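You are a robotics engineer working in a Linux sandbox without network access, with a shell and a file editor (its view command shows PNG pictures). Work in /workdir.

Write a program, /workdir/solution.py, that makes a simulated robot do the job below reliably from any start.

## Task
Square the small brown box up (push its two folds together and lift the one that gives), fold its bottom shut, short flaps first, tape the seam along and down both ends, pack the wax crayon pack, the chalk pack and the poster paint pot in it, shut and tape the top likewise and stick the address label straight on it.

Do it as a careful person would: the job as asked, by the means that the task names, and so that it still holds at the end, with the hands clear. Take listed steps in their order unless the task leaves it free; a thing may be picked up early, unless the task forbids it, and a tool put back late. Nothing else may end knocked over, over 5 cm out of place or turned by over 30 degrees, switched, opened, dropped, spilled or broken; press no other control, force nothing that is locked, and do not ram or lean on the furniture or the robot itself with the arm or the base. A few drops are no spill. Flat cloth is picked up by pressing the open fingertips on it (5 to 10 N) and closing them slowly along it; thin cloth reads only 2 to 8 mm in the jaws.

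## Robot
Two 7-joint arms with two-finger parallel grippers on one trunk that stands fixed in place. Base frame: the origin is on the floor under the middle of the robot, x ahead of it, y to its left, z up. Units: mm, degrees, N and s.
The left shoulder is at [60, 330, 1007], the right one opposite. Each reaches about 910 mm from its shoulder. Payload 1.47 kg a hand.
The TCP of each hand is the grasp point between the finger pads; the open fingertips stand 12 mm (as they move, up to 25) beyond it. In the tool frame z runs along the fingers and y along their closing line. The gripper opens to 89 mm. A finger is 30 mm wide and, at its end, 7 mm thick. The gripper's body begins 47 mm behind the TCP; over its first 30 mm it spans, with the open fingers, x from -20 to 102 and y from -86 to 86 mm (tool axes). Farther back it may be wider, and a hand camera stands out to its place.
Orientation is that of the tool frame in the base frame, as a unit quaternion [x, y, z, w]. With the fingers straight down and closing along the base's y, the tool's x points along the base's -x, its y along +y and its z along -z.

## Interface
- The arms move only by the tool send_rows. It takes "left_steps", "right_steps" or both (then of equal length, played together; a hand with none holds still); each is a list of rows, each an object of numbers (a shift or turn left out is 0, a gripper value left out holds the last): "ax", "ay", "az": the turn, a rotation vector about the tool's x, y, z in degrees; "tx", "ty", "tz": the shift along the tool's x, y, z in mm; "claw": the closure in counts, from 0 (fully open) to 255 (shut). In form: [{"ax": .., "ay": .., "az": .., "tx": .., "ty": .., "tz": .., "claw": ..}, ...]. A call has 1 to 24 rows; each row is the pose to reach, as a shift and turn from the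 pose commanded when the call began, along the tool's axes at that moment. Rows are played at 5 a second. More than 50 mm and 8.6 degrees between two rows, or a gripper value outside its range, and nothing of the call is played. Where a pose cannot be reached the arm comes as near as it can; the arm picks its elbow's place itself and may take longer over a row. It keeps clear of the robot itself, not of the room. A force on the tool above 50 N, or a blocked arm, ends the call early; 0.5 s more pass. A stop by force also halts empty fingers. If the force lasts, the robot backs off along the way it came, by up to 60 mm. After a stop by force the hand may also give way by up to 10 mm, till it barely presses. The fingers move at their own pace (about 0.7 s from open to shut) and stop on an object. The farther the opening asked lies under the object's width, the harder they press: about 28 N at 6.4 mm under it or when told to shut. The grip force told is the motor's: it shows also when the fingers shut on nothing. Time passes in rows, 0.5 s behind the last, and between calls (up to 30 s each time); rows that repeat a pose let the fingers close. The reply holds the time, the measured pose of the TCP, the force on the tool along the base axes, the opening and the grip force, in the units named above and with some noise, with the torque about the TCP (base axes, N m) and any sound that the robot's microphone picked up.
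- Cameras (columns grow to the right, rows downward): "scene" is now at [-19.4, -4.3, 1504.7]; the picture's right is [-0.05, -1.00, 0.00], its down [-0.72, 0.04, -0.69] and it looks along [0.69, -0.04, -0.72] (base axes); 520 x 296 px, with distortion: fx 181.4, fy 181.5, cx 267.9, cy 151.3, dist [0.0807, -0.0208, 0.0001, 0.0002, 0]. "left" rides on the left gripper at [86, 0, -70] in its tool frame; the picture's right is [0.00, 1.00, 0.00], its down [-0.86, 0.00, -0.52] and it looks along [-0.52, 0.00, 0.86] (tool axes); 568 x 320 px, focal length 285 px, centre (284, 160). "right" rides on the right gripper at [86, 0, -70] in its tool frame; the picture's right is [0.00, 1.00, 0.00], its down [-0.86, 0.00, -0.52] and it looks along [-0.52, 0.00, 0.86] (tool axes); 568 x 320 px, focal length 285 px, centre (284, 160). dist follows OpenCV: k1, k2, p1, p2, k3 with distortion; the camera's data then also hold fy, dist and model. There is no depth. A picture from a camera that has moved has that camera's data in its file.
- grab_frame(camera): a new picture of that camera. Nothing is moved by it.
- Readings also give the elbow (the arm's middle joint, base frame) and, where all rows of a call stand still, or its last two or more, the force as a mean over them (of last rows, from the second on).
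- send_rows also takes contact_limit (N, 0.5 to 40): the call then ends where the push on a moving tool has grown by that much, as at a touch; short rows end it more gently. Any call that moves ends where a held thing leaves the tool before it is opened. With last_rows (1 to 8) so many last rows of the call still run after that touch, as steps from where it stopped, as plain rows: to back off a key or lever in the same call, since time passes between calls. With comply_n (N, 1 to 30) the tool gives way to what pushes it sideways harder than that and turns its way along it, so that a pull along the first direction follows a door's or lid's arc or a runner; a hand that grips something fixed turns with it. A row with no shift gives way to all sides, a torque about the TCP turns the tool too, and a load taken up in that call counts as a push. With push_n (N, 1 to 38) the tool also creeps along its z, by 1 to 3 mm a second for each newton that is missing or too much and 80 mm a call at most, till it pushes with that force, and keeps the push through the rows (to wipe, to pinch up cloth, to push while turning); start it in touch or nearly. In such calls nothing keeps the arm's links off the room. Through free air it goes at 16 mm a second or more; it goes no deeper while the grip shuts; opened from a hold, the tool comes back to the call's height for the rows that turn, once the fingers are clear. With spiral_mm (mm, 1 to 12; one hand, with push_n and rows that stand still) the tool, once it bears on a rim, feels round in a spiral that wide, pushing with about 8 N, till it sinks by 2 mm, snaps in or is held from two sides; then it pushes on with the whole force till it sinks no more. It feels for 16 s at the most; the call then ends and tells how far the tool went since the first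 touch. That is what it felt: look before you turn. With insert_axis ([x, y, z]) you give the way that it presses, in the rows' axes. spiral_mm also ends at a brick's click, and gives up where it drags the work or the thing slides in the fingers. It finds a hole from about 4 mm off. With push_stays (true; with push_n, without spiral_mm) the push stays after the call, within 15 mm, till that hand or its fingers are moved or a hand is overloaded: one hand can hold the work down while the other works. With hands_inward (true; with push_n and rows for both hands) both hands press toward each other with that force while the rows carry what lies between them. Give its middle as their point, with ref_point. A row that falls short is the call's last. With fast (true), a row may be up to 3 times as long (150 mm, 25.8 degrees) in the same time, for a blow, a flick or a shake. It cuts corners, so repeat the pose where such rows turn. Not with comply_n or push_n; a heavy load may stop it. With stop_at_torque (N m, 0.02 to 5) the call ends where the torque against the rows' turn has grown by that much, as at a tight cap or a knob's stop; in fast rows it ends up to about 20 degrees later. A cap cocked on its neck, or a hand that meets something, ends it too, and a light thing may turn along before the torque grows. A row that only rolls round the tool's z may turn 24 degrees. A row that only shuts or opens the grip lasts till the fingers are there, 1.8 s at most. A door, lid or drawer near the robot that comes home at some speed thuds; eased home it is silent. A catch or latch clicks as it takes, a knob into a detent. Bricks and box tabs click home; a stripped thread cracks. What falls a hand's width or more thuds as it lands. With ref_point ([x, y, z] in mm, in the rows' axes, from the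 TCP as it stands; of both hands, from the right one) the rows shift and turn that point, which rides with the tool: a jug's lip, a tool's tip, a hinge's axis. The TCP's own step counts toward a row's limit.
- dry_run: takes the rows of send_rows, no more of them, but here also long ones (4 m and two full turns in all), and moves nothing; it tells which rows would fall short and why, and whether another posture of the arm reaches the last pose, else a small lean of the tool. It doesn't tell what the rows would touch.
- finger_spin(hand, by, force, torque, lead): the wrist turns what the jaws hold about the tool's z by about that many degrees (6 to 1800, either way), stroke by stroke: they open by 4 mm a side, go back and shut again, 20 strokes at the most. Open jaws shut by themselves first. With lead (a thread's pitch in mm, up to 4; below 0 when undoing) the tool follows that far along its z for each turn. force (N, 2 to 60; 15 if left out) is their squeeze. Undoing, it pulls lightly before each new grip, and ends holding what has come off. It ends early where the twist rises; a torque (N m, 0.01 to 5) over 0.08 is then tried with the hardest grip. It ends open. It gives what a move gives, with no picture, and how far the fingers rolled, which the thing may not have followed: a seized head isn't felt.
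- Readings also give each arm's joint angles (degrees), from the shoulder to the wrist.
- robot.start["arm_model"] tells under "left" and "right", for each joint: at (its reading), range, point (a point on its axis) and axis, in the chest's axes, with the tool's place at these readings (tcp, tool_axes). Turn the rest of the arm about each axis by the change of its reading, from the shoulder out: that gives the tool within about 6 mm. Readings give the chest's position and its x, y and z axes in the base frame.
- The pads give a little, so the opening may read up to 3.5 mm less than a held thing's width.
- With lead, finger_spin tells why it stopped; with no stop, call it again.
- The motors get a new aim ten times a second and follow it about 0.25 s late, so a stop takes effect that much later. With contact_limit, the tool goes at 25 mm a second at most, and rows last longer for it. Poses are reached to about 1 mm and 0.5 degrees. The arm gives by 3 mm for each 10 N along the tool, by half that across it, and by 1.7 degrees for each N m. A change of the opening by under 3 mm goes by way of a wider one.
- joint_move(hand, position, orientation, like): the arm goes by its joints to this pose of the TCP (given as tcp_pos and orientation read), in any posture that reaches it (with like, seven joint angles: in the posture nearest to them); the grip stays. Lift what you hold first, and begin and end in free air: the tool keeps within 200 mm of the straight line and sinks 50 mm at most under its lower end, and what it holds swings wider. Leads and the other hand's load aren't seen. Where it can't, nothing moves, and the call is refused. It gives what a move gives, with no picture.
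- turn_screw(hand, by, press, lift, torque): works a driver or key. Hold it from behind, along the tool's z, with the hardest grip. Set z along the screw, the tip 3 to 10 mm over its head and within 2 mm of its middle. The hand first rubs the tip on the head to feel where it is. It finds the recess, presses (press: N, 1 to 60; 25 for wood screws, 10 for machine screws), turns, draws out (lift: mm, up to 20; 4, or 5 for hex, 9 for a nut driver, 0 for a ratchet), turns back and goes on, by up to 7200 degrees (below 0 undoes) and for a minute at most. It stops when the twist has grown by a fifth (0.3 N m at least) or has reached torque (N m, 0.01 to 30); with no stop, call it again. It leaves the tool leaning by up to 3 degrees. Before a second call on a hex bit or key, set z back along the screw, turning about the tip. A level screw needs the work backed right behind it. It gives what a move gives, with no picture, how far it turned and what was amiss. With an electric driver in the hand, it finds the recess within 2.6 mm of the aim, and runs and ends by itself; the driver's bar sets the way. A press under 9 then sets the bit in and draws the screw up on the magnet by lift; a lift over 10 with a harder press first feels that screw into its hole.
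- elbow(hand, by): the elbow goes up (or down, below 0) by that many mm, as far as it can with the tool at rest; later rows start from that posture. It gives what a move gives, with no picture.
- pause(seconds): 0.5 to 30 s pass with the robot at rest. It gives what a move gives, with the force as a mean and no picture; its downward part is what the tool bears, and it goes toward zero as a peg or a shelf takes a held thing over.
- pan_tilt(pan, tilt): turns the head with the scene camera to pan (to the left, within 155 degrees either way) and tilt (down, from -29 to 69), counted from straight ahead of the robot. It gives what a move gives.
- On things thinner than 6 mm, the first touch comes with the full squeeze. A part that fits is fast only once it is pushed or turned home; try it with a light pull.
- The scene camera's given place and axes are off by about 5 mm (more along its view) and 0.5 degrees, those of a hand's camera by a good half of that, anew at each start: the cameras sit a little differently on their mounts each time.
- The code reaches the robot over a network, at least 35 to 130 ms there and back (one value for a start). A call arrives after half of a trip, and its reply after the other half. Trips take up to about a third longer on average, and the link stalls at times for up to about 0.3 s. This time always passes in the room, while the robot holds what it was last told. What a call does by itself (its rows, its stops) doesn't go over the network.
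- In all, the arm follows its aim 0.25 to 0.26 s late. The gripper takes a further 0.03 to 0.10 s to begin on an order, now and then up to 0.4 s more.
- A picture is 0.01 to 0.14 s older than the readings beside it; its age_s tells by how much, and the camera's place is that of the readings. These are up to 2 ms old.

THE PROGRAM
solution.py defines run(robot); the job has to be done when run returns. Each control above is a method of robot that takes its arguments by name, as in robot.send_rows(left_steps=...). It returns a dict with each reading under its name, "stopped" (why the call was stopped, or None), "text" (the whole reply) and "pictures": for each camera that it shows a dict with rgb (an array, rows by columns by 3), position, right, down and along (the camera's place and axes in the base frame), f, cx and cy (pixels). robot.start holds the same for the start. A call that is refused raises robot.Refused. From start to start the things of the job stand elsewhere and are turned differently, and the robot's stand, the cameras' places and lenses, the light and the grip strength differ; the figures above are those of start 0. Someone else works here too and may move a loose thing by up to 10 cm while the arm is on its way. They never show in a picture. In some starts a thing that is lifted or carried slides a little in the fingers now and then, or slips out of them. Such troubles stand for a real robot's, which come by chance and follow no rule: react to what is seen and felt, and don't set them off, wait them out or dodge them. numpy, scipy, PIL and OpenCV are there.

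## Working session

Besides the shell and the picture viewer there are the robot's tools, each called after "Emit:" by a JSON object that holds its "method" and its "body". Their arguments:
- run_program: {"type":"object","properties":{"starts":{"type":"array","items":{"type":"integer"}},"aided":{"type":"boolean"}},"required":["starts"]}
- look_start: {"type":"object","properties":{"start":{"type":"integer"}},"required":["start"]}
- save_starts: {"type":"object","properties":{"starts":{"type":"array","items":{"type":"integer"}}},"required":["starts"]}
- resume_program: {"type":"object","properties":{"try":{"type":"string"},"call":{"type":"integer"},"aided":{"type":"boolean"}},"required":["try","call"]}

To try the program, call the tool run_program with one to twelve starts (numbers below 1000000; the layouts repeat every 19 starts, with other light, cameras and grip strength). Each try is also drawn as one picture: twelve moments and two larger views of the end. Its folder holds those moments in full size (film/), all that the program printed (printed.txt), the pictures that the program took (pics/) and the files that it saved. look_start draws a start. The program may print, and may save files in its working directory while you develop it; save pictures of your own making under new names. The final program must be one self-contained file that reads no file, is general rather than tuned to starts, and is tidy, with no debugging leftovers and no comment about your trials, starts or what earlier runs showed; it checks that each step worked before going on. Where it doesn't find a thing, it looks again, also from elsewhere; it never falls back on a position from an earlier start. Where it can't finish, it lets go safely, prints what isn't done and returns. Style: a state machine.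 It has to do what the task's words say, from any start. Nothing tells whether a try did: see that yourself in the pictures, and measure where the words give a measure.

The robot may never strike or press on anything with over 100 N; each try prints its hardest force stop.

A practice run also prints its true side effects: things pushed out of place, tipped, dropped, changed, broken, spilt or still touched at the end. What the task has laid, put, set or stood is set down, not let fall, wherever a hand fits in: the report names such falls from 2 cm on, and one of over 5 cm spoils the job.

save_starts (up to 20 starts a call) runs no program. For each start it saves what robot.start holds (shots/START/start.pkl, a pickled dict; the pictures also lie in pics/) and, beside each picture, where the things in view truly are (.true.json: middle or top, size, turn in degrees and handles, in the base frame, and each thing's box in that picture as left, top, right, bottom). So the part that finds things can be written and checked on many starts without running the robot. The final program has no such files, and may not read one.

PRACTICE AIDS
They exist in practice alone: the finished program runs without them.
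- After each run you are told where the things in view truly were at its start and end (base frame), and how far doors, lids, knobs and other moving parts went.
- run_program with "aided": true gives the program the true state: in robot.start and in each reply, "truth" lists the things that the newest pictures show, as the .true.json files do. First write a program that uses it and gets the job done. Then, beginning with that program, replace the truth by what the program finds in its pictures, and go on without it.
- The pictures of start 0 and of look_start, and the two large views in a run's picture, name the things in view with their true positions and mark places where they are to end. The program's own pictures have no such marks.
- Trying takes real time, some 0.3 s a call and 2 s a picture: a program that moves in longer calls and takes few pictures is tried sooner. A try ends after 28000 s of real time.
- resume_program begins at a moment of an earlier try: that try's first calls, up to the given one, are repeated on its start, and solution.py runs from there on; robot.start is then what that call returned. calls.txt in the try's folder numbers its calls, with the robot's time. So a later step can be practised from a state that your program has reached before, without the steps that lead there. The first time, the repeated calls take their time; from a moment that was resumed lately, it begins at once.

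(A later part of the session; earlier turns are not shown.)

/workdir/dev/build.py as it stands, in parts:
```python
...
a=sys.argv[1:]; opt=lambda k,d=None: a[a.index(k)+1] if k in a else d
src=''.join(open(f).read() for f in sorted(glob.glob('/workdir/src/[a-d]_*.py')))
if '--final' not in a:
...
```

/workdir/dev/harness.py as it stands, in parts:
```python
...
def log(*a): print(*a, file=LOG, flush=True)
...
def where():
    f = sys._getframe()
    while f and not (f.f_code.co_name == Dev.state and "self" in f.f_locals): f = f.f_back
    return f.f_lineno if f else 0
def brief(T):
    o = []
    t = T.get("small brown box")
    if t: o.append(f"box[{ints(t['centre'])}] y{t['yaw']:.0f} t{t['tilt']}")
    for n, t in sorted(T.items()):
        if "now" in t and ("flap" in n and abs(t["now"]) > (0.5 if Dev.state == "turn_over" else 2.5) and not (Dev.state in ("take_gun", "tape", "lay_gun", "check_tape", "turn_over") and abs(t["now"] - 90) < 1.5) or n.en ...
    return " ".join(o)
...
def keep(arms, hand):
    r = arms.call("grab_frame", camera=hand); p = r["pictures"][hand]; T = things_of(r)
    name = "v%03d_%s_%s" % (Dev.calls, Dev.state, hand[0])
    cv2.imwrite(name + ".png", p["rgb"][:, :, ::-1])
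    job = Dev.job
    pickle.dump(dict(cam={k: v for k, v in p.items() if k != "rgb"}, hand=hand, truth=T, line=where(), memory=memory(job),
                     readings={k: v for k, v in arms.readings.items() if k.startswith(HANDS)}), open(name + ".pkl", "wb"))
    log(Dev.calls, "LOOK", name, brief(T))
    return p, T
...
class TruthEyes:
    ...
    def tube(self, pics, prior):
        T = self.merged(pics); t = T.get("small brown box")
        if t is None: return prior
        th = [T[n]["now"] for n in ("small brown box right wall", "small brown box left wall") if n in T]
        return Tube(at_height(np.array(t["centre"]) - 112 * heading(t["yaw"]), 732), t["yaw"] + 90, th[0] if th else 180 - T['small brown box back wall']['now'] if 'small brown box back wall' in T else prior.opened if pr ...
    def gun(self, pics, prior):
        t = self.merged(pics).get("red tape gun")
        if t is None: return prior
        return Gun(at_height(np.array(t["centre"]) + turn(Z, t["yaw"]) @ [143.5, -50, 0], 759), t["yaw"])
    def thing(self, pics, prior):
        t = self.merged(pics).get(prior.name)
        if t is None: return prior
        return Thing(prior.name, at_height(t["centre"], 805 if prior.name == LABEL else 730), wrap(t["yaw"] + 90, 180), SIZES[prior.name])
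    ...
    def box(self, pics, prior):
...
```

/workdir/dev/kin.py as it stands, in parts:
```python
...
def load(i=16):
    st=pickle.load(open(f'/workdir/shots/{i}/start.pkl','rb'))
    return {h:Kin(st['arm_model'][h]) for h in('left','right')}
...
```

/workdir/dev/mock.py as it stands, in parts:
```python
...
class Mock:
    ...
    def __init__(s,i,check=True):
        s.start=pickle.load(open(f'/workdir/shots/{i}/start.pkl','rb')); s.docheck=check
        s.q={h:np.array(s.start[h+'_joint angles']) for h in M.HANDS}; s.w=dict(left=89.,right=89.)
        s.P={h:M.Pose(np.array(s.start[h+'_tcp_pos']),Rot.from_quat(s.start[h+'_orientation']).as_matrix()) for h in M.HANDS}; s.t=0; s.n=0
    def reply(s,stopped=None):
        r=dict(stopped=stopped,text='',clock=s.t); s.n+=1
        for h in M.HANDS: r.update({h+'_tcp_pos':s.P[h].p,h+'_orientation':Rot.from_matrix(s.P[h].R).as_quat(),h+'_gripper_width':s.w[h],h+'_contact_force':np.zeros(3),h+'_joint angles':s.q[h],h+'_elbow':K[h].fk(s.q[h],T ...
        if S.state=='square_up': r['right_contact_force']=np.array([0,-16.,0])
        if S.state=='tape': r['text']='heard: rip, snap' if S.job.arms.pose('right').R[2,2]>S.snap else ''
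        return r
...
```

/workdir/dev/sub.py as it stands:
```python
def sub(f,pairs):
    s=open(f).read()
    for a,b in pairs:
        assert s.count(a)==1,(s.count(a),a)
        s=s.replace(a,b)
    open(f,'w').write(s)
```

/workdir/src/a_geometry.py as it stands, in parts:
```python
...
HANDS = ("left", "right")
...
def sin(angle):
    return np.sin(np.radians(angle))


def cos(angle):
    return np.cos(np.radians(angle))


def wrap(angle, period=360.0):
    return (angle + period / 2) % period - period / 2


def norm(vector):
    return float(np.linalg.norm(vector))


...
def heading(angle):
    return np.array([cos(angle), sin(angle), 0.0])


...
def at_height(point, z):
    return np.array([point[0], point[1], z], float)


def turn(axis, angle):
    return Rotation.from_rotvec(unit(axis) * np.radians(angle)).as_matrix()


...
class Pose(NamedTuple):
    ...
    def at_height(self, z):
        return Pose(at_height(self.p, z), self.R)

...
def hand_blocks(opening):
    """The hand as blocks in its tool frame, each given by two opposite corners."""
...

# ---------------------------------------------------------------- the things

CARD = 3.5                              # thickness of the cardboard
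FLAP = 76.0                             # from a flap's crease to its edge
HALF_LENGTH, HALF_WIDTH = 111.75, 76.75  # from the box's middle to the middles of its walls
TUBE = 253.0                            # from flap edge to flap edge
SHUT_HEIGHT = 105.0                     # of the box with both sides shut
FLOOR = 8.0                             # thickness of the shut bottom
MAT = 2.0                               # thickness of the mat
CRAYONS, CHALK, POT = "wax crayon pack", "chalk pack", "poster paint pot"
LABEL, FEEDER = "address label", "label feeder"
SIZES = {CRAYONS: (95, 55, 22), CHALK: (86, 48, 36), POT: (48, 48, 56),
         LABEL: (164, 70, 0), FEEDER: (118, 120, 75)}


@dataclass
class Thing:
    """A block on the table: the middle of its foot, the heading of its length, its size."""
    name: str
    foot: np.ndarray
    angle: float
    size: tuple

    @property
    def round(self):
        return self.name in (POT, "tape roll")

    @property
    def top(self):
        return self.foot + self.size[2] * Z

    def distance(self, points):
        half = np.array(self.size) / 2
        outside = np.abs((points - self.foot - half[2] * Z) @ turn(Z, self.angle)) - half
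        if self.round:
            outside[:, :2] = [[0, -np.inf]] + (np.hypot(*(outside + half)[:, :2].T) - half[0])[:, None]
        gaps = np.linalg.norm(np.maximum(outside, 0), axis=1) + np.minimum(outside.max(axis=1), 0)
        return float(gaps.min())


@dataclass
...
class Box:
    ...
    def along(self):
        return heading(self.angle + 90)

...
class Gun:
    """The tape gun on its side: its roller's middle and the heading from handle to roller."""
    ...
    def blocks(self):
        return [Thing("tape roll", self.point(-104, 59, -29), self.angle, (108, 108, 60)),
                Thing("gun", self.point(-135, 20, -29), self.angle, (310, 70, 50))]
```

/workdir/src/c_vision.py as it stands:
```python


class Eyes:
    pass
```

View /workdir/m.png

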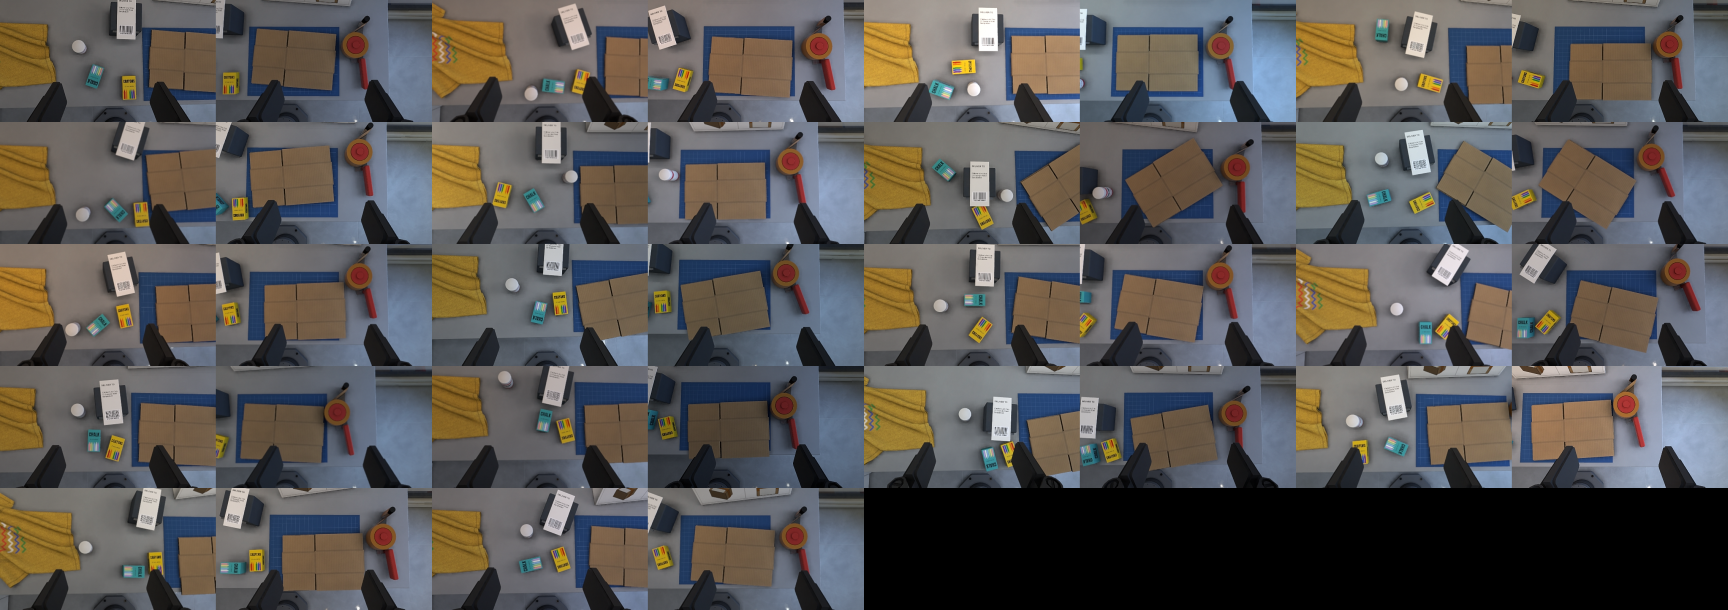

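```bash
cd /workdir; dev/py - <<'EOF'
import pickle,glob,collections
ks=collections.Counter(); fs=[]
for f in glob.glob('/workdir/shots/*/start.pkl'):
    p=pickle.load(open(f,'rb'))['pictures']
    for h in('left','right'): ks[(tuple(p[h]),p[h]['rgb'].shape)]+=1; fs.append((round(p[h]['f'],1),p[h]['cx'],p[h]['cy']))
print(ks,sorted(set(fs)))
p=pickle.load(open('/workdir/runs/010_start0/l1.pkl','rb')); print(list(p['pic']),list(p['r'])[:30])
p=pickle.load(open('/workdir/runs/046_start5/v160_check_tape_r.pkl','rb'))
for n,t in p['truth'].items(): print(t)
EOF
```

```text
Counter({(('position', 'right', 'down', 'along', 'f', 'cx', 'cy', 'age_s', 'rgb'), (320, 568, 3)): 38}) [(284.9, 284.0, 160.0)]
['position', 'right', 'down', 'along', 'f', 'cx', 'cy', 'age_s', 'rgb'] ['stopped', 'text', 'taken']
{'name': 'small brown box', 'centre': [583.0, -289.0, 858.0], 'size': [220.0, 101.0, 4.0], 'yaw': -31.0, 'tilt': 90, 'foot_top_z': [808.0, 909.0]}
{'name': 'wax crayon pack', 'centre': [602.0, 27.0, 741.0], 'size': [55.0, 95.0, 22.0], 'yaw': 25.0, 'tilt': 0, 'foot_top_z': [730.0, 752.0]}
{'name': 'small brown box inside', 'top': [622.0, -223.0, 903.0], 'size': [208.0, 138.0], 'yaw': -31.0}
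{'name': 'chalk pack', 'centre': [625.0, 203.0, 748.0], 'size': [48.0, 86.0, 36.0], 'yaw': -165.0, 'tilt': 0, 'foot_top_z': [730.0, 766.0]}
{'name': 'poster paint pot', 'centre': [777.0, 191.0, 758.0], 'size': [48.0, 48.0, 56.0], 'yaw': -68.0, 'tilt': 0, 'foot_top_z': [730.0, 786.0]}
{'name': 'address label', 'centre': [797.0, 54.0, 805.0], 'size': [70.0, 164.0, 0.0], 'yaw': -80.0, 'tilt': 0, 'foot_top_z': [804.0, 806.0]}
{'name': 'small brown box left bottom flap', 'centre': [557.0, -183.0, 905.0], 'handles': [[595.0, -176.0, 905.0]], 'moves': 'turns', 'axis': [0.48, 0.88, 0.0], 'pivot': [524.0, -164.0, 905.0], 'now': 90.0, 'shut_open': [90.0, 0.0]}
{'name': 'small brown box left wall', 'centre': [524.0, -164.0, 858.0], 'moves': 'turns', 'axis': [0.0, 0.0, 1.0], 'pivot': [562.0, -100.0, 858.0], 'now': 91.9, 'shut_open': [90.0, 0.0]}
{'name': 'small brown box front bottom flap', 'centre': [602.0, -256.0, 909.0], 'handles': [[587.0, -212.0, 909.0]], 'moves': 'turns', 'axis': [-0.86, 0.51, 0.0], 'pivot': [583.0, -289.0, 909.0], 'now': 90.1, 'shut_open': [90.0, 0.0]}
{'name': 'small brown box right bottom flap', 'centre': [683.0, -260.0, 905.0], 'handles': [[645.0, -267.0, 905.0]], 'moves': 'turns', 'axis': [-0.48, -0.88, 0.0], 'pivot': [716.0, -279.0, 905.0], 'now': 90.0, 'shut_open': [90.0, 0.0]}
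{'name': 'small brown box back bottom flap', 'centre': [638.0, -187.0, 909.0], 'handles': [[653.0, -231.0, 909.0]], 'moves': 'turns', 'axis': [0.86, -0.51, 0.0], 'pivot': [657.0, -154.0, 909.0], 'now': 90.3, 'shut_open': [90.0, 0.0]}
{'name': 'small brown box left top flap', 'centre': [524.0, -164.0, 774.0], 'handles': [[524.0, -164.0, 744.0]], 'moves': 'turns', 'axis': [-0.48, -0.88, 0.0], 'pivot': [524.0, -164.0, 812.0], 'now': -0.0, 'shut_open': [90.0, 0.0]}
{'name': 'small brown box back wall', 'centre': [657.0, -154.0, 858.0], 'moves': 'turns', 'axis': [0.0, 0.0, 1.0], 'pivot': [751.0, -212.0, 858.0], 'now': 88.1, 'shut_open': [90.0, 0.0]}
{'name': 'small brown box front top flap', 'centre': [583.0, -289.0, 770.0], 'handles': [[583.0, -289.0, 740.0]], 'moves': 'turns', 'axis': [0.86, -0.51, 0.0], 'pivot': [583.0, -289.0, 808.0], 'now': 0.4, 'shut_open': [90.0, 0.0]}
{'name': 'small brown box back top flap', 'centre': [657.0, -155.0, 770.0], 'handles': [[656.0, -156.0, 740.0]], 'moves': 'turns', 'axis': [-0.86, 0.51, 0.0], 'pivot': [657.0, -154.0, 808.0], 'now': 1.4, 'shut_open': [90.0, 0.0]}
```

```bash
cd /workdir && cat > /tmp/p.py <<'EOF'
from sub import sub
f='/workdir/src/a_geometry.py'
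s=open(f).read()
a=s.index('# ---------------------------------------------------------------- the things')
s=s[:a]+'''# ---------------------------------------------------------------- the things
# Each kind tells its shape, as convex solids with a tint, and how it may differ from a guess.

TABLE = 730.0                           # height of the table top
CARD = 3.5                              # thickness of the cardboard
FLAP = 76.0                             # from a flap's crease to its edge
HALF_LENGTH, HALF_WIDTH = 111.75, 76.75  # from the box's middle to the middles of its walls
TUBE = 253.0                            # from flap edge to flap edge
SHUT_HEIGHT = 105.0                     # of the box with both sides shut
FLOOR = 8.0                             # thickness of the shut bottom
CRAYONS, CHALK, POT = "wax crayon pack", "chalk pack", "poster paint pot"
LABEL, FEEDER, MAT, ROLL = "address label", "label feeder", "mat", "tape roll"
SIZES = {CRAYONS: (95, 55, 22), CHALK: (86, 48, 36), POT: (48, 48, 56),
         LABEL: (164, 70, 0), FEEDER: (118, 120, 75), MAT: (320, 440, 2)}
TINTS = {CRAYONS: "yellow", CHALK: "teal", POT: "white", LABEL: "white", MAT: "blue"}


def rectangle(length, width):
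    return np.array([[1, 1, 0], [-1, 1, 0], [-1, -1, 0], [1, -1, 0]]) * [length / 2, width / 2, 0]


def circle(diameter):
    angles = np.arange(0, 360, 15)
    return np.column_stack([cos(angles), sin(angles), 0 * angles]) * diameter / 2


def swept(points, *shifts):
    """The corners of the solid that the points fill when moved by all mixes of the shifts."""
    for shift in shifts:
        points = np.vstack([points, points + shift])
    return points


@dataclass
class Thing:
    """A block on the table: the middle of its foot, the heading of its length, its size."""
    name: str
    foot: np.ndarray
    angle: float
    size: tuple

    SPREAD = (30, 30, 20)

    def varied(self, x, y, angle):
        return replace(self, foot=self.foot + [x, y, 0], angle=self.angle + angle)

    def shape(self):
        if self.name == POT:
            return [("white", self.top + circle(self.size[0]))]
        outline = self.foot + rectangle(*self.size[:2]) @ turn(Z, self.angle).T
        return [(TINTS[self.name], swept(outline, self.size[2] * Z))]

    @property
    def top(self):
        return self.foot + self.size[2] * Z

    def distance(self, points):
        half = np.array(self.size) / 2
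        outside = np.abs((points - self.foot - half[2] * Z) @ turn(Z, self.angle)) - half
        if self.name in (POT, ROLL):
            outside[:, :2] = [[0, -np.inf]] + (np.hypot(*(outside + half)[:, :2].T) - half[0])[:, None]
        gaps = np.linalg.norm(np.maximum(outside, 0), axis=1) + np.minimum(outside.max(axis=1), 0)
        return float(gaps.min())


@dataclass
class Tube:
    """The box on its side: its left fold, the heading of its folds, and how far it is opened."""
    fold: np.ndarray
    angle: float
    opened: float = 2.0

    name = "box"
    SPREAD = property(lambda self: (30, 30, 20, 15 if self.opened > 10 else 0.1))

    def varied(self, x, y, angle, opened=0.0):
        fold = self.middle + [x, y, 0] + 187 * heading(self.angle + angle + 90)
        return Tube(fold, self.angle + angle, self.opened + opened)

    def shape(self):
        away = TUBE * heading(self.angle)
        wall = 2 * HALF_WIDTH * (cos(self.opened) * self.right + sin(self.opened) * Z)
        corner = self.fold - away / 2 + TUBE_IN[0] * self.right
        return [("brown", swept(corner, away, (2 * HALF_LENGTH - TUBE_IN[1]) * self.right, wall, TUBE_IN[2] * Z))]

    @property
    def right(self):
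        return heading(self.angle - 90)

    @property
    def middle(self):
        return self.fold + 187 * self.right

TUBE_IN = [0.0, 0.0, 7.0]

@dataclass
class Box:
    """The standing box. Its seam runs along `along`, from the far end to the near end.

    The upper flaps are "far" and "near" (short), "left" and "right" (long); 90 degrees is shut.
    """
    foot: np.ndarray
    angle: float
    bottom_up: bool
    shear: float = 0.0
    flaps: dict = field(default_factory=lambda: dict.fromkeys(("far", "near", "left", "right"), 0.0))

    name = "box"

    @property
    def SPREAD(self):
        return (30, 30, 10, 8 if self.shear else 2, *(20 if folded < 60 else 1 for folded in self.flaps.values()))

    def varied(self, x, y, angle, shear=0.0, *folds):
        flaps = {**self.flaps, **{flap: self.flaps[flap] + fold for flap, fold in zip(self.flaps, folds)}}
        return Box(self.foot + [x, y, 0], self.angle + angle, self.bottom_up, self.shear + shear, flaps)

    def shape(self):
        length, width = self.along, heading(self.angle + self.shear)
        sides = [(2 * HALF_LENGTH + CARD) * length, (2 * HALF_WIDTH + CARD) * width]
        solids = [swept(self.foot - sum(sides) / 2, *sides, (self.height - 2) * Z)]
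        for flap, folded in self.flaps.items():
            crease, inward = self.crease(flap)
            if flap in ("far", "near"):
                edge = (2 * HALF_WIDTH - FLAP_IN[0]) * width
                inward = turn(Z, self.shear) @ inward
            else:
                edge = (2 * HALF_LENGTH - FLAP_IN[1]) * length
                crease = crease - (inward @ self.across) * HALF_WIDTH * sin(self.shear) * length
            out, into = inward * sin(folded) + Z * cos(folded), inward * cos(folded) - Z * sin(folded)
            solids.append(swept(crease - edge / 2 - CARD / 2 * into, edge, FLAP * out, CARD * into))
        return [("brown", solid) for solid in solids]

'''+s[s.index('    @property\n    def along(self):'):]
s=s.replace('''    angle: float

    def point(self, ahead, aside, up=0.0):''','''    angle: float

    name = "tape gun"
    SPREAD = (30, 30, 20)

    def varied(self, x, y, angle):
        roller = self.point(-140, 40) + [x, y, 0] + turn(Z, self.angle + angle) @ [140, -40, 0]
        return Gun(roller, self.angle + angle)

    def shape(self):
        G = GUN_DIMS
        handle = rectangle(G[0], G[1]) @ turn(Z, self.angle).T
        return [("red", swept(self.point(G[2], G[3], G[4]) + handle, G[5] * Z)),
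                ("orange", swept(self.point(G[6], G[7], -G[8]) + circle(G[9]), 2 * G[8] * Z)),
                ("hub", self.point(G[6], G[7], G[10]) + circle(G[11]))]

    def point(self, ahead, aside, up=0.0):''').replace('Thing("tape roll",','Thing(ROLL,')
s+='''
FLAP_IN = [3.5, 3.5]
GUN_DIMS = [145, 22, -217.5, 33, -16, 32, -104.4, 58.8, 24, 107, 26, 73]
'''
open(f,'w').write(s)
open('/workdir/src/c_vision.py','w').write('''

# ---------------------------------------------------------------- seeing

def tinted(rgb, tint):
    """How much each pixel has of the tint; it drops by about 1 across a clear edge."""
    total = rgb.sum(axis=-1) + 12
    red, green, blue = np.moveaxis(rgb, -1, 0) / total
    return {"brown": lambda: (red - blue) / 0.14,
            "orange": lambda: np.maximum(red - blue, 0) / 0.22,
            "blue": lambda: (blue - red) / 0.25,
            "yellow": lambda: np.maximum(green - blue, 0.06) / 0.25,
            "teal": lambda: np.maximum(green - red, 0) * (green > 0.85 * blue) / 0.12,
            "red": lambda: (red - green) / 0.25,
            "hub": lambda: (red - green) / 0.15,
            "white": lambda: np.log(rgb.min(axis=-1) + 4) / 0.3}[tint]()


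class Outline(NamedTuple):
    """Spots on a shape's outline in one view, each at a share of the way between two corners."""
    first: np.ndarray
    second: np.ndarray
    share: np.ndarray
    outward: np.ndarray
    tint: np.ndarray

    def points(self, shape):
        corners = np.vstack([solid for _, solid in shape])
        return corners[self.first] + self.share[:, None] * (corners[self.second] - corners[self.first])


class View:
    """A picture of a hand camera, with the hands blanked out."""

    def __init__(self, picture, mount, hands):
        self.position = np.array(picture["position"], float)
        self.axes = np.column_stack([picture[axis] for axis in ("right", "down", "along")])
        self.focus, self.centre = picture["f"], np.array([picture["cx"], picture["cy"]]) - 0.5
        self.mount = mount              # how the camera sits off its stated place: shift and turn
        self.rgb = cv2.GaussianBlur(np.float32(picture["rgb"]), (0, 0), 0.8)
        self.tints = {}
        hidden = np.zeros(self.rgb.shape[:2], np.uint8)
        for pose, opening in hands:
            for low, high in hand_blocks(opening):
                corners = swept(low, *np.diag(high - low)) @ pose.R.T + pose.p
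                if ((corners - self.position) @ self.axes[:, 2]).min() > 15:
                    cv2.fillConvexPoly(hidden, cv2.convexHull(np.int32(self.project(corners))), 1)
        self.rgb[cv2.dilate(hidden, np.ones((11, 11))) > 0] = np.nan

    def project(self, points):
        axes = self.axes @ Rotation.from_rotvec(self.mount[3:], degrees=True).as_matrix()
        local = (points - self.position) @ axes - self.mount[:3]
        return self.centre + self.focus * local[..., :2] / np.maximum(local[..., 2:], 5)

    def sample(self, tint, pixels):
        """The tint at these pixels; not a number where nothing is seen."""
        if tint not in self.tints:
            self.tints[tint] = np.float32(tinted(self.rgb, tint))
        return cv2.remap(self.tints[tint], np.float32(pixels), None, cv2.INTER_LINEAR,
                         borderMode=cv2.BORDER_CONSTANT, borderValue=np.nan)

    def outline(self, shape, pitch):
        """Spots that many pixels apart, wherever no solid of the same tint or a later one is in the way."""
        pixels = [self.project(solid) for _, solid in shape]
        hulls = [cv2.convexHull(np.float32(corners), returnPoints=False)[:, 0] for corners in pixels]
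        rims = [corners[hull] for corners, hull in zip(pixels, hulls)]
        sides = [np.roll(rim, -1, axis=0) - rim for rim in rims]
        lengths = [np.linalg.norm(side, axis=1) + 1e-9 for side in sides]
        normals = [side[:, ::-1] * [1, -1] / length[:, None] for side, length in zip(sides, lengths)]
        spots, first_corner = [], 0
        for i, (tint, solid) in enumerate(shape):
            ends = np.cumsum(lengths[i])
            way = np.linspace(0, ends[-1], int(np.clip(ends[-1] / pitch, 4, 300)), endpoint=False) + 1e-6
            side = np.minimum(np.searchsorted(ends, way), len(ends) - 1)
            share = 1 - (ends[side] - way) / lengths[i][side]
            beside = rims[i][side] + share[:, None] * sides[i][side] + 1.5 * normals[i][side]
            free = np.ones(len(way), bool)
            for j, (other, _) in enumerate(shape):
                if j > i or j < i and other == tint:
                    depth = ((beside[:, None] - rims[j]) * normals[j]).sum(axis=2).max(axis=1)
                    free &= depth > (0 if other == tint else 4)
            side, corners = side[free], first_corner + hulls[i]
            spots.append((corners[side], np.roll(corners, -1)[side], share[free], normals[i][side], np.full(len(side), tint)))
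            first_corner += len(solid)
        return Outline(*map(np.concatenate, zip(*spots)))

    def profiles(self, outline, pixels):
        """The tints at pixels given for each spot of the outline."""
        values = np.full(pixels.shape[:2], np.nan)
        for tint in set(outline.tint):
            values[outline.tint == tint] = self.sample(tint, pixels[outline.tint == tint])
        return values

    def edges(self, shape, reach):
        """The outline, and for each spot: whether it is seen, and the edge's pixel and clarity."""
        outline = self.outline(shape, 5)
        pixels = self.project(outline.points(shape))
        offsets = np.arange(-reach - 2, reach + 2.1, 0.5)
        profiles = self.profiles(outline, pixels[:, None] + offsets[:, None] * outline.outward[:, None])
        drops = profiles[:, :-6] - profiles[:, 6:]
        peaks = (drops[:, 1:-1] >= drops[:, :-2]) & (drops[:, 1:-1] > drops[:, 2:])
        clarity, offsets = np.where(peaks, np.clip(drops[:, 1:-1], 0, 1), 0), offsets[4:-4]
        best = np.argmax(clarity * (1 - 0.3 * np.abs(offsets) / reach), axis=1)
        seen = ~np.isnan(drops[:, len(offsets) // 2 + 1])
        return outline, seen, pixels + offsets[best, None] * outline.outward, clarity[np.arange(len(best)), best] * seen


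class Eyes:
    """Finds things by laying the outlines of their shapes on the edges in the pictures."""

    MOUNT_SPREAD = (3, 3, 4, 0.3, 0.3, 0.3)

    def __init__(self):
        self.mounts = np.zeros((2, 6))

    def view(self, arms, hand):
        picture = arms.picture(hand)
        return View(picture, self.mounts[HANDS.index(hand)], [(arms.pose(side), arms.opening(side)) for side in HANDS])

    def fit(self, views, things, calibrate=False, reaches=(12, 8, 5, 3, 2)):
        """The things, moved to fit the views best; calibrating, the cameras' mounts are fitted too."""
        spreads = [thing.SPREAD for thing in things] + [2 * self.MOUNT_SPREAD] * calibrate
        spread, cuts = np.concatenate(spreads), np.cumsum([len(part) for part in spreads])

        def varied(values):
            parts = np.split(values * spread, cuts)
            if calibrate:
                self.mounts[:] = parts[len(things)].reshape(2, 6)
            return [thing.varied(*part) for thing, part in zip(things, parts)]

        def shape(values):
            return [solid for thing in varied(values) for solid in thing.shape()]

        def misfits(values):
            now = shape(values)
            return np.concatenate([
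                ((view.project(outline.points(now)) - pixels) * outline.outward).sum(axis=1) * (clarity > 0.25) * clarity
                for view, (outline, _, pixels, clarity) in zip(views, found)] + [2 * values])

        values = np.zeros(len(spread))
        if calibrate:
            values[-12:] = self.mounts.ravel() / spread[-12:]
        for reach in reaches:
            found = [view.edges(shape(values), reach) for view in views]
            values = least_squares(misfits, values, loss="cauchy", f_scale=reach / 3, max_nfev=6).x
        return varied(values)

    @staticmethod
    def support(views, thing):
        """Which share of the thing's outline lies on edges; what no view shows half of counts less."""
        found = [view.edges(thing.shape(), 2)[1::2] for view in views]
        shown = max(seen.mean() for seen, _ in found)
        return sum((clarity > 0.35).sum() for _, clarity in found) / max(1, sum(seen.sum() for seen, _ in found)) * min(1, shown / 0.5)

    @staticmethod
    def candidates(views, guess, extent, turns):
        """The likeliest places within the extent (x and y) around a guess, the best first."""
        tiles = [np.linspace(-half, half, 2 * int(np.ceil(half / 90)) + 1)[1::2] for half in extent]
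        steps = [np.arange(-half / len(tile), half / len(tile) + 1, 6) for half, tile in zip(extent, tiles)]
        shifts = np.array(list(itertools.product(*steps, [0])))
        found = []
        for x, y, angle in itertools.product(*tiles, turns):
            shape, scores = guess.varied(x, y, angle).shape(), np.zeros(len(shifts))
            for view in views:
                outline = view.outline(shape, 12)
                pixels = view.project(outline.points(shape)[:, None] + shifts)
                inside, outside = (view.profiles(outline, pixels + side * outline.outward[:, None]) for side in (-4, 4))
                scores += np.nansum(np.clip(inside - outside, -1, 1), axis=0) / max(1, len(pixels))
            found.append((scores.max(), *(shifts[scores.argmax(), :2] + [x, y]), angle))
        return [guess.varied(*place) for _, *place in sorted(found, reverse=True)]

    def find(self, views, guess, extent=(30, 30), turns=(0,)):
        """The thing, sought within the extent around a guess and at these turns from it, or None."""
        fits = [self.fit(views, [start])[0] for start in self.candidates(views, guess, extent, turns)[:3]]
        support, best = max(((self.support(views, fit), fit) for fit in fits), key=lambda pair: pair[0])
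        self.last = support, best
        return best if support > 0.6 else None
''')
EOF
dev/py /tmp/p.py; cat > dev/eye.py <<'EOF'
import sys,glob,pickle,types,time,numpy as np,cv2
from scipy.spatial.transform import Rotation as Rot
src=''.join(open(f).read() for f in sorted(glob.glob('/workdir/src/[a-d]_*.py')))
M=types.ModuleType('sol'); sys.modules['sol']=M; exec(compile(src,'sol','exec'),M.__dict__)
np.set_printoptions(precision=1,suppress=True,linewidth=190)
X,Y,Z=M.X,M.Y,M.Z
def load(eyes,f):
    d=pickle.load(open(f[:-4]+'.pkl','rb')); R=d['readings']
    hands=[(M.Pose(np.array(R[h+'_tcp_pos']),Rot.from_quat(R[h+'_orientation']).as_matrix()),R[h+'_gripper_width']) for h in M.HANDS]
    v=M.View({**d['cam'],'rgb':cv2.imread(f[:-4]+'.png')[:,:,::-1]},eyes.mounts[M.HANDS.index(d['hand'])],hands)
    v.truth=d['truth']; v.file=f; v.d=d; return v
def views(eyes,run,pat): return [load(eyes,f) for f in sorted(glob.glob(f'/workdir/runs/{run}/v*_{pat}.png'))]
def merged(vs):
    T={}
    for v in vs: T.update(v.truth)
    return T
def mem(v): return eval(v.d['memory'],{**M.__dict__,'array':np.array})
def t_tube(T):
    t=T['small brown box']; th=[T[n]['now'] for n in ('small brown box right wall','small brown box left wall') if n in T]+[180-T[n]['now'] for n in('small brown box back wall',) if n in T]
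    return M.Tube(M.at_height(np.array(t['centre'])-112*M.heading(t['yaw']),732),t['yaw']+90,th[0] if th else 2)
def t_gun(T):
    t=T['red tape gun']; return M.Gun(M.at_height(np.array(t['centre'])+M.turn(Z,t['yaw'])@[143.5,-50,0],759),t['yaw'])
def t_thing(T,n):
    t=T[n]; return M.Thing(n,M.at_height(t['centre'],t['foot_top_z'][0]+(n==M.LABEL)),M.wrap(t['yaw']+90,180),M.SIZES[n])
def t_box(T,prior):
    t=T['small brown box']; a=t['yaw']+90; pre='small brown box '
    th=[T[pre+n]['now'] for n in('right wall','left wall') if pre+n in T]+[180-T[pre+n]['now'] for n in('back wall',) if pre+n in T]
    s=1 if prior.bottom_up else -1; shear=s*(th[0]-90) if th else prior.shear
    names=dict(far='right',near='left',left='back' if s>0 else 'front',right='front' if s>0 else 'back')
    flaps={k:T.get(pre+v+(' bottom flap' if s>0 else ' top flap'),{'now':prior.flaps[k]})['now'] for k,v in names.items()}
    return M.Box(M.at_height(np.array(t['centre'])+s*M.HALF_WIDTH*M.heading(a+shear),732),a,prior.bottom_up,shear,flaps)
def draw(v,things,sc=2,crop=None):
    im=cv2.imread(v.file[:-4]+'.png'); im=np.clip(im*(110/im.mean()),0,255).astype(np.uint8); im[np.isnan(v.rgb[...,0])]//=2
    im=cv2.resize(im,None,fx=sc,fy=sc,interpolation=cv2.INTER_CUBIC); allp=[]
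    for t in things:
        sh=t.shape(); o,seen,px,cl=v.edges(sh,2); P=v.project(o.points(sh)); allp.append(P)
        for p,s,c in zip(P,seen,cl): cv2.circle(im,tuple(np.int32((p+.5)*sc*4)),5,(0,255,0) if c>.35 else (0,0,255) if s else (255,255,0),-1,cv2.LINE_AA,2)
    if crop:
        c=(np.median(np.vstack(allp),axis=0)*sc).astype(int) if crop is True else np.int32(np.array(crop)*sc); x=np.clip(c[0]-284,0,im.shape[1]-568); y=np.clip(c[1]-200,0,im.shape[0]-400); im=im[y:y+400,x:x+568].copy()
    cv2.putText(im,v.file.split('runs/')[-1][:-4],(4,14),0,.45,(0,255,255)); return im
def sheet(ims,cols):
    ims=list(ims)
    while len(ims)%cols: ims.append(ims[0]*0)
    cv2.imwrite('/workdir/m.png',np.vstack([np.hstack(ims[i:i+cols]) for i in range(0,len(ims),cols)]))
EOF
cat > /tmp/q.py <<'EOF'
from eye import *
for run in ('046_start5','046_start4','045_start0','043_start1','043_start9'):
    e=M.Eyes(); vs=views(e,run,'survey_?'); T=merged(vs); t0=time.time()
    e.find(vs[:2],M.Thing(M.MAT,np.array([680,-300,730.]),0,M.SIZES[M.MAT]),(60,170),(0,)); s,mat=e.last
    e.find(vs[:2],M.Tube(mat.top+187*Y,0),(70,70),range(-40,41,5)); s2,tube=e.last; tt=t_tube(T)
    print(run,len(vs),'mat',round(s,2),mat.foot,round(mat.angle,1),'tube',round(s2,2),tube.fold-tt.fold,round(tube.angle-tt.angle,1),'t',round(time.time()-t0,1))
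    mat,tube=e.fit(vs,[mat,tube],True); print('   cal',e.mounts.round(2).tolist(),mat.foot,tube.fold-tt.fold,round(tube.angle-tt.angle,1),round(e.support(vs,tube),2),round(time.time()-t0,1))
    if run=='046_start5': sheet([draw(v,[mat,tube,t_gun(T)]+[t_thing(T,n) for n in(M.CRAYONS,M.CHALK,M.POT,M.LABEL)],1.6) for v in vs[:4]],2)
EOF
dev/py /tmp/q.py
```

```text
046_start5 6 mat 0.49 [ 679.9 -271.3  730. ] -0.2 tube 0.74 [0.6 1.1 0. ] 0.5 t 0.4
   cal [[-1.42, 1.99, -2.02, -0.1, 0.24, 0.02], [2.39, 2.54, -1.52, 0.04, 0.23, -0.15]] [ 677.8 -271.7  730. ] [-1.3  1.   0. ] 0.8 0.77 0.9
046_start4 6 mat 0.55 [ 675.8 -318.   730. ] -0.2 tube 0.54 [-4.5  0.1  0. ] 0.3 t 0.4
   cal [[-0.49, -1.94, 0.32, 0.07, 0.52, 0.48], [3.1, -1.92, -1.55, 0.17, -0.02, 0.58]] [ 677.2 -320.6  730. ] [ 0.6 -0.4  0. ] -0.4 0.85 0.9
045_start0 6 mat 0.85 [ 679.  -272.5  730. ] 0.1 tube 0.84 [ 1.4 -4.1  0. ] -0.3 t 0.4
   cal [[-0.31, -0.57, 1.63, -0.04, -0.12, 0.17], [-1.7, 1.12, -2.39, -0.01, 0.08, -0.06]] [ 677.7 -270.1  730. ] [ 1.3 -0.2  0. ] -0.9 0.71 0.9
043_start1 6 mat 0.57 [ 677.5 -375.1  730. ] -0.1 tube 0.77 [ 6.9 -4.4  0. ] -1.5 t 0.4
   cal [[-1.43, 2.68, -2.3, -0.32, -0.27, 0.02], [-2.57, 1.0, 0.73, 0.09, -0.13, -0.02]] [ 677.1 -371.6  730. ] [ 0.4 -0.1  0. ] -0.5 0.74 0.9
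043_start9 6 mat 0.65 [ 675.7 -374.2  730. ] 0.2 tube 0.76 [-2.  -5.2  0. ] 0.3 t 0.4
   cal [[-3.24, -5.32, -5.14, -0.52, -0.15, -0.1], [1.89, 3.12, -6.36, 0.22, -0.1, 0.07]] [ 677.4 -371.1  730. ] [-0.5 -0.5  0. ] 0.1 0.82 0.9
```

View /workdir/m.png

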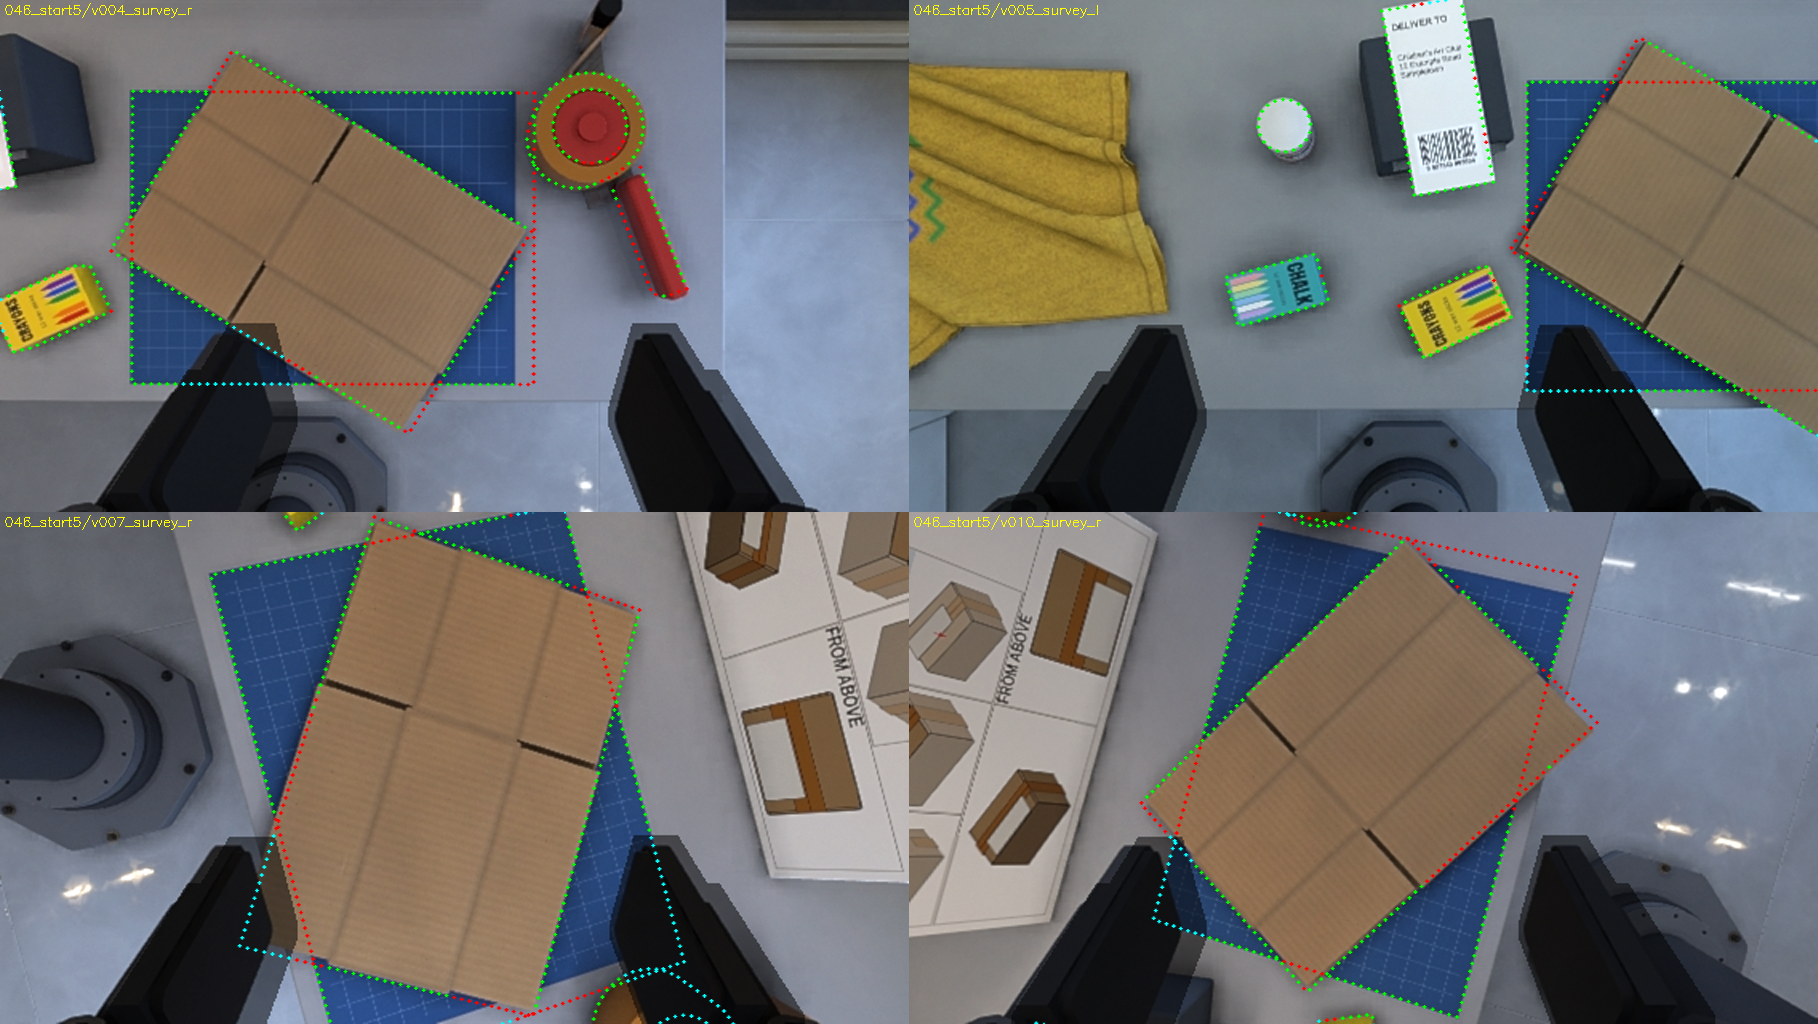

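```bash
cd /workdir && cat > /tmp/p.py <<'EOF'
from sub import sub
sub('/workdir/src/a_geometry.py',[('MAT: (320, 440, 2)','MAT: (320, 420, 2)'),
('''        corner = self.fold - away / 2 + TUBE_IN[0] * self.right
        return [("brown", swept(corner, away, (2 * HALF_LENGTH - TUBE_IN[1]) * self.right, wall, TUBE_IN[2] * Z))]''',
'''        return [("brown", swept(self.fold - length / 2 * away + inset * self.right + TUBE_IN[5] * Z, length * away,
                                (2 * HALF_LENGTH - inset - other) * self.right, wall, TUBE_IN[4] * Z))
                for length, inset, other in ((TUBE - 2 * FLAP, *TUBE_IN[:2]), (TUBE + TUBE_IN[6], *TUBE_IN[2:4]))]'''),
('away = TUBE * heading(self.angle)','away = heading(self.angle)'),
('TUBE_IN = [0.0, 0.0, 7.0]','TUBE_IN = [0.0, 0.0, 3.0, 3.0, 7.0, 0.0, 0.0]')])
EOF
dev/py /tmp/p.py; cat >> dev/eye.py <<'EOF'
class Dims:
    def __init__(s,L,spread): s.L=L; s.L0=list(L); s.SPREAD=spread
    def varied(s,*d): s.L[:]=[a+b for a,b in zip(s.L0,d)]; return s
    def shape(s): return []
RUNS=[r.split('/')[-1] for r in sorted(glob.glob('/workdir/runs/04*_start*')) if len(glob.glob(r+'/v*_survey_?.png'))>=6]
EOF
cat > /tmp/q.py <<'EOF'
from eye import *
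print(RUNS); out=[]
for run in RUNS:
    e=M.Eyes(); vs=views(e,run,'survey_?'); T=merged(vs)
    if 'small brown box' not in T: continue
    M.TUBE_IN[:]=[0.0, 0.0, 3.0, 3.0, 7.0, 0.0, 0.0]; size=[320,420,2]
    e.find(vs[:2],M.Thing(M.MAT,np.array([680,-300,730.]),0,size),(60,170),(0,)); s,mat=e.last
    tt=t_tube(T); mat,tube=e.fit(vs,[mat,tt],True)
    _,_,mat,tube=e.fit(vs,[Dims(M.TUBE_IN,(5,.01,5,5,5,.01,5)),Dims(size,(.01,5,.01)),mat,tube],True,(3,2,2))
    print(run,np.array(M.TUBE_IN),np.array(size),e.mounts[:,2],mat.foot,tube.fold-tt.fold,round(tube.angle-tt.angle,1),round(e.support(vs,tube),2)); out.append(np.r_[M.TUBE_IN,size,e.mounts.ravel()])
print(np.mean(out,0).round(2).tolist())
EOF
dev/py /tmp/q.py
```

```text
['041_start0', '041_start9', '042_start0', '042_start9', '043_start0', '043_start1', '043_start9', '044_start0', '044_start5', '045_start0', '045_start4', '045_start5', '046_start4', '046_start5']
041_start0 [3.1 0.  6.6 3.5 7.1 0.  1.3] [320.  419.6   2. ] [ 1.7 -1.8] [ 677.7 -259.8  730. ] [0.9 3.2 0. ] -0.4 0.99
041_start9 [3.6 0.  7.  4.5 6.4 0.  0.1] [320.  418.3   2. ] [-3.5 -5.1] [ 677.3 -361.   730. ] [0.6 2.5 0. ] 0.0 0.99
042_start0 [3.5 0.  7.  3.5 7.6 0.  1. ] [320.  419.5   2. ] [ 1.9 -1.9] [ 677.6 -259.9  730. ] [1.  3.3 0. ] -0.5 1.0
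042_start9 [ 4.   0.   7.5  4.4  6.8  0.  -0.3] [320.  418.1   2. ] [-3.1 -5. ] [ 677.  -360.9  730. ] [0.4 2.7 0. ] 0.0 0.99
043_start0 [3.6 0.  7.2 3.5 7.8 0.  1.1] [320.  419.4   2. ] [ 1.6 -1.9] [ 677.5 -259.8  730. ] [0.8 3.5 0. ] -0.4 1.0
043_start1 [2.9 0.  6.3 3.2 6.5 0.  1.2] [320.  419.4   2. ] [-3.7  0.7] [ 677.1 -361.   730. ] [0.3 3.  0. ] -0.1 0.97
043_start9 [ 3.9  0.   7.4  4.5  6.4  0.  -0.1] [320.  418.2   2. ] [-3.4 -4.8] [ 676.9 -360.9  730. ] [0.5 2.7 0. ] -0.0 0.99
044_start0 [3.6 0.  7.2 3.6 7.9 0.  0.9] [320.  419.5   2. ] [ 1.6 -2. ] [ 677.7 -259.8  730. ] [1.1 3.5 0. ] -0.5 1.0
044_start5 [ 3.1  0.   7.2  4.5  5.8  0.  -0.7] [320.  419.1   2. ] [-1.6 -0.1] [ 677.9 -261.8  730. ] [0.8 2.8 0. ] 0.3 0.99
045_start0 [3.7 0.  7.3 3.6 7.8 0.  0.9] [320.  419.3   2. ] [ 1.4 -1.8] [ 677.7 -260.   730. ] [1.2 3.3 0. ] -0.5 1.0
045_start4 [ 4.3  0.   7.9  3.8  7.7  0.  -0.1] [320. 419.   2.] [ 0.9 -0.9] [ 677.2 -310.2  730. ] [-2.8  4.   0. ] -0.1 0.99
045_start5 [ 2.8  0.   7.1  4.5  5.8  0.  -0.4] [320. 419.   2.] [-1.4 -0.1] [ 677.9 -261.8  730. ] [0.7 2.7 0. ] 0.3 0.99
046_start4 [4.4 0.  8.1 3.8 9.7 0.  0. ] [320. 419.   2.] [ 0.8 -1.1] [ 677.2 -310.2  730. ] [-2.7  3.8  0. ] -0.2 0.99
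046_start5 [ 2.5  0.   6.7  4.5  5.3  0.  -0.3] [320.  419.2   2. ] [-1.5 -0. ] [ 677.9 -261.7  730. ] [0.6 2.6 0. ] 0.4 0.99
[3.49, 0.0, 7.18, 3.95, 7.04, 0.0, 0.34, 320.0, 419.05, 2.0, -1.05, -0.41, -0.6, -0.1, 0.01, 0.11, 0.52, 1.36, -1.85, 0.08, 0.05, -0.01]
```

```bash
cd /workdir && cat > /tmp/p.py <<'EOF'
from sub import sub
f='/workdir/src/a_geometry.py'
s=open(f).read(); a=s.index('        away = heading(self.angle)\n        wall ='); b=s.index('    @property\n    def right(self)')
s=s[:a]+'''        away, wall = heading(self.angle), 150 * (cos(self.opened) * self.right + sin(self.opened) * Z)
        return [("brown", swept(self.fold - length / 2 * away + inset * self.right,
                                length * away, (224 - 2 * inset) * self.right, wall, 2 * CARD * Z))
                for length, inset in ((TUBE - 2 * FLAP, 0), (TUBE, 4))]

'''+s[b:]
s=s.replace('TUBE_IN = [0.0, 0.0, 3.0, 3.0, 7.0, 0.0, 0.0]\n','')
open(f,'w').write(s)
EOF
dev/py /tmp/p.py; cat >> dev/eye.py <<'EOF'
import os
def calibrated(run):
    e=M.Eyes(); f=f'/workdir/runs/{run}/mounts.npy'
    if os.path.exists(f): e.mounts[:]=np.load(f); return e
    vs=views(e,run,'survey_?'); e.find(vs[:2],M.Thing(M.MAT,np.array([680,-300,730.]),0,M.SIZES[M.MAT]),(60,170),(0,)); mat=e.last[1]
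    e.find(vs[:2],M.Tube(mat.top+187*Y,0),(70,70),range(-40,41,5)); e.fit(vs,[mat,e.last[1]],True); np.save(f,e.mounts); return e
EOF
cat > /tmp/q.py <<'EOF'
from eye import *
G0=list(M.GUN_DIMS); out=[]; ims=[]
for run in RUNS:
    e=calibrated(run); vs=views(e,run,'take_gun_r')[:2]
    if len(vs)<2 or 'red tape gun' not in vs[0].truth: continue
    vs+=views(e,run,'survey_r')[:1]+views(e,run,'square_up_r')[:1]
    M.GUN_DIMS[:]=G0; g=t_gun(vs[0].truth); g.SPREAD=(.01,.01,.4)
    _,g2=e.fit(vs,[Dims(M.GUN_DIMS,(8,6,8,5,6,8,4,4,5,4,5,4)),g],False,(6,4,3,2,2))
    print(run,np.array(M.GUN_DIMS),round(e.support(vs,g2),2)); out.append(list(M.GUN_DIMS))
    if run in('046_start5','043_start9'): ims+=[draw(v,[g2],1.5) for v in vs[:2]]
print(np.median(out,0).round(1).tolist()); sheet(ims,2)
EOF
dev/py /tmp/q.py
```

```text
041_start0 [ 145.7   20.5 -221.4   33.8   -8.4   24.5 -106.2   60.4   28.4  106.5   27.1   75.1] 0.86
042_start0 [ 145.6   20.3 -222.8   33.3   -9.4   24.3 -106.5   60.3   27.9  106.8   26.7   75.1] 0.91
042_start9 [ 145.4   21.  -224.9   31.8  -11.5   25.2 -107.7   58.8   26.   108.5   26.3   76. ] 0.86
043_start0 [ 145.6   20.2 -222.4   32.8   -8.9   24.4 -106.6   59.9   27.2  107.6   26.7   75.4] 0.92
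043_start1 [ 145.5   20.9 -224.1   32.2  -10.1   25.  -107.7   58.8   27.1  107.9   26.8   75.2] 0.94
044_start0 [ 145.5   20.6 -223.7   33.5  -10.6   24.8 -106.5   60.3   28.7  106.3   27.7   74.7] 0.85
045_start0 [ 145.5   20.6 -223.1   33.6  -10.2   24.8 -106.7   60.3   28.2  106.7   27.3   75. ] 0.86
046_start5 [ 145.6   20.5 -222.2   32.7   -7.4   23.6 -107.    59.7   28.   107.3   27.7   74.9] 0.92
[145.5, 20.6, -223.0, 33.1, -9.8, 24.7, -106.7, 60.1, 28.0, 107.1, 27.0, 75.1]
```

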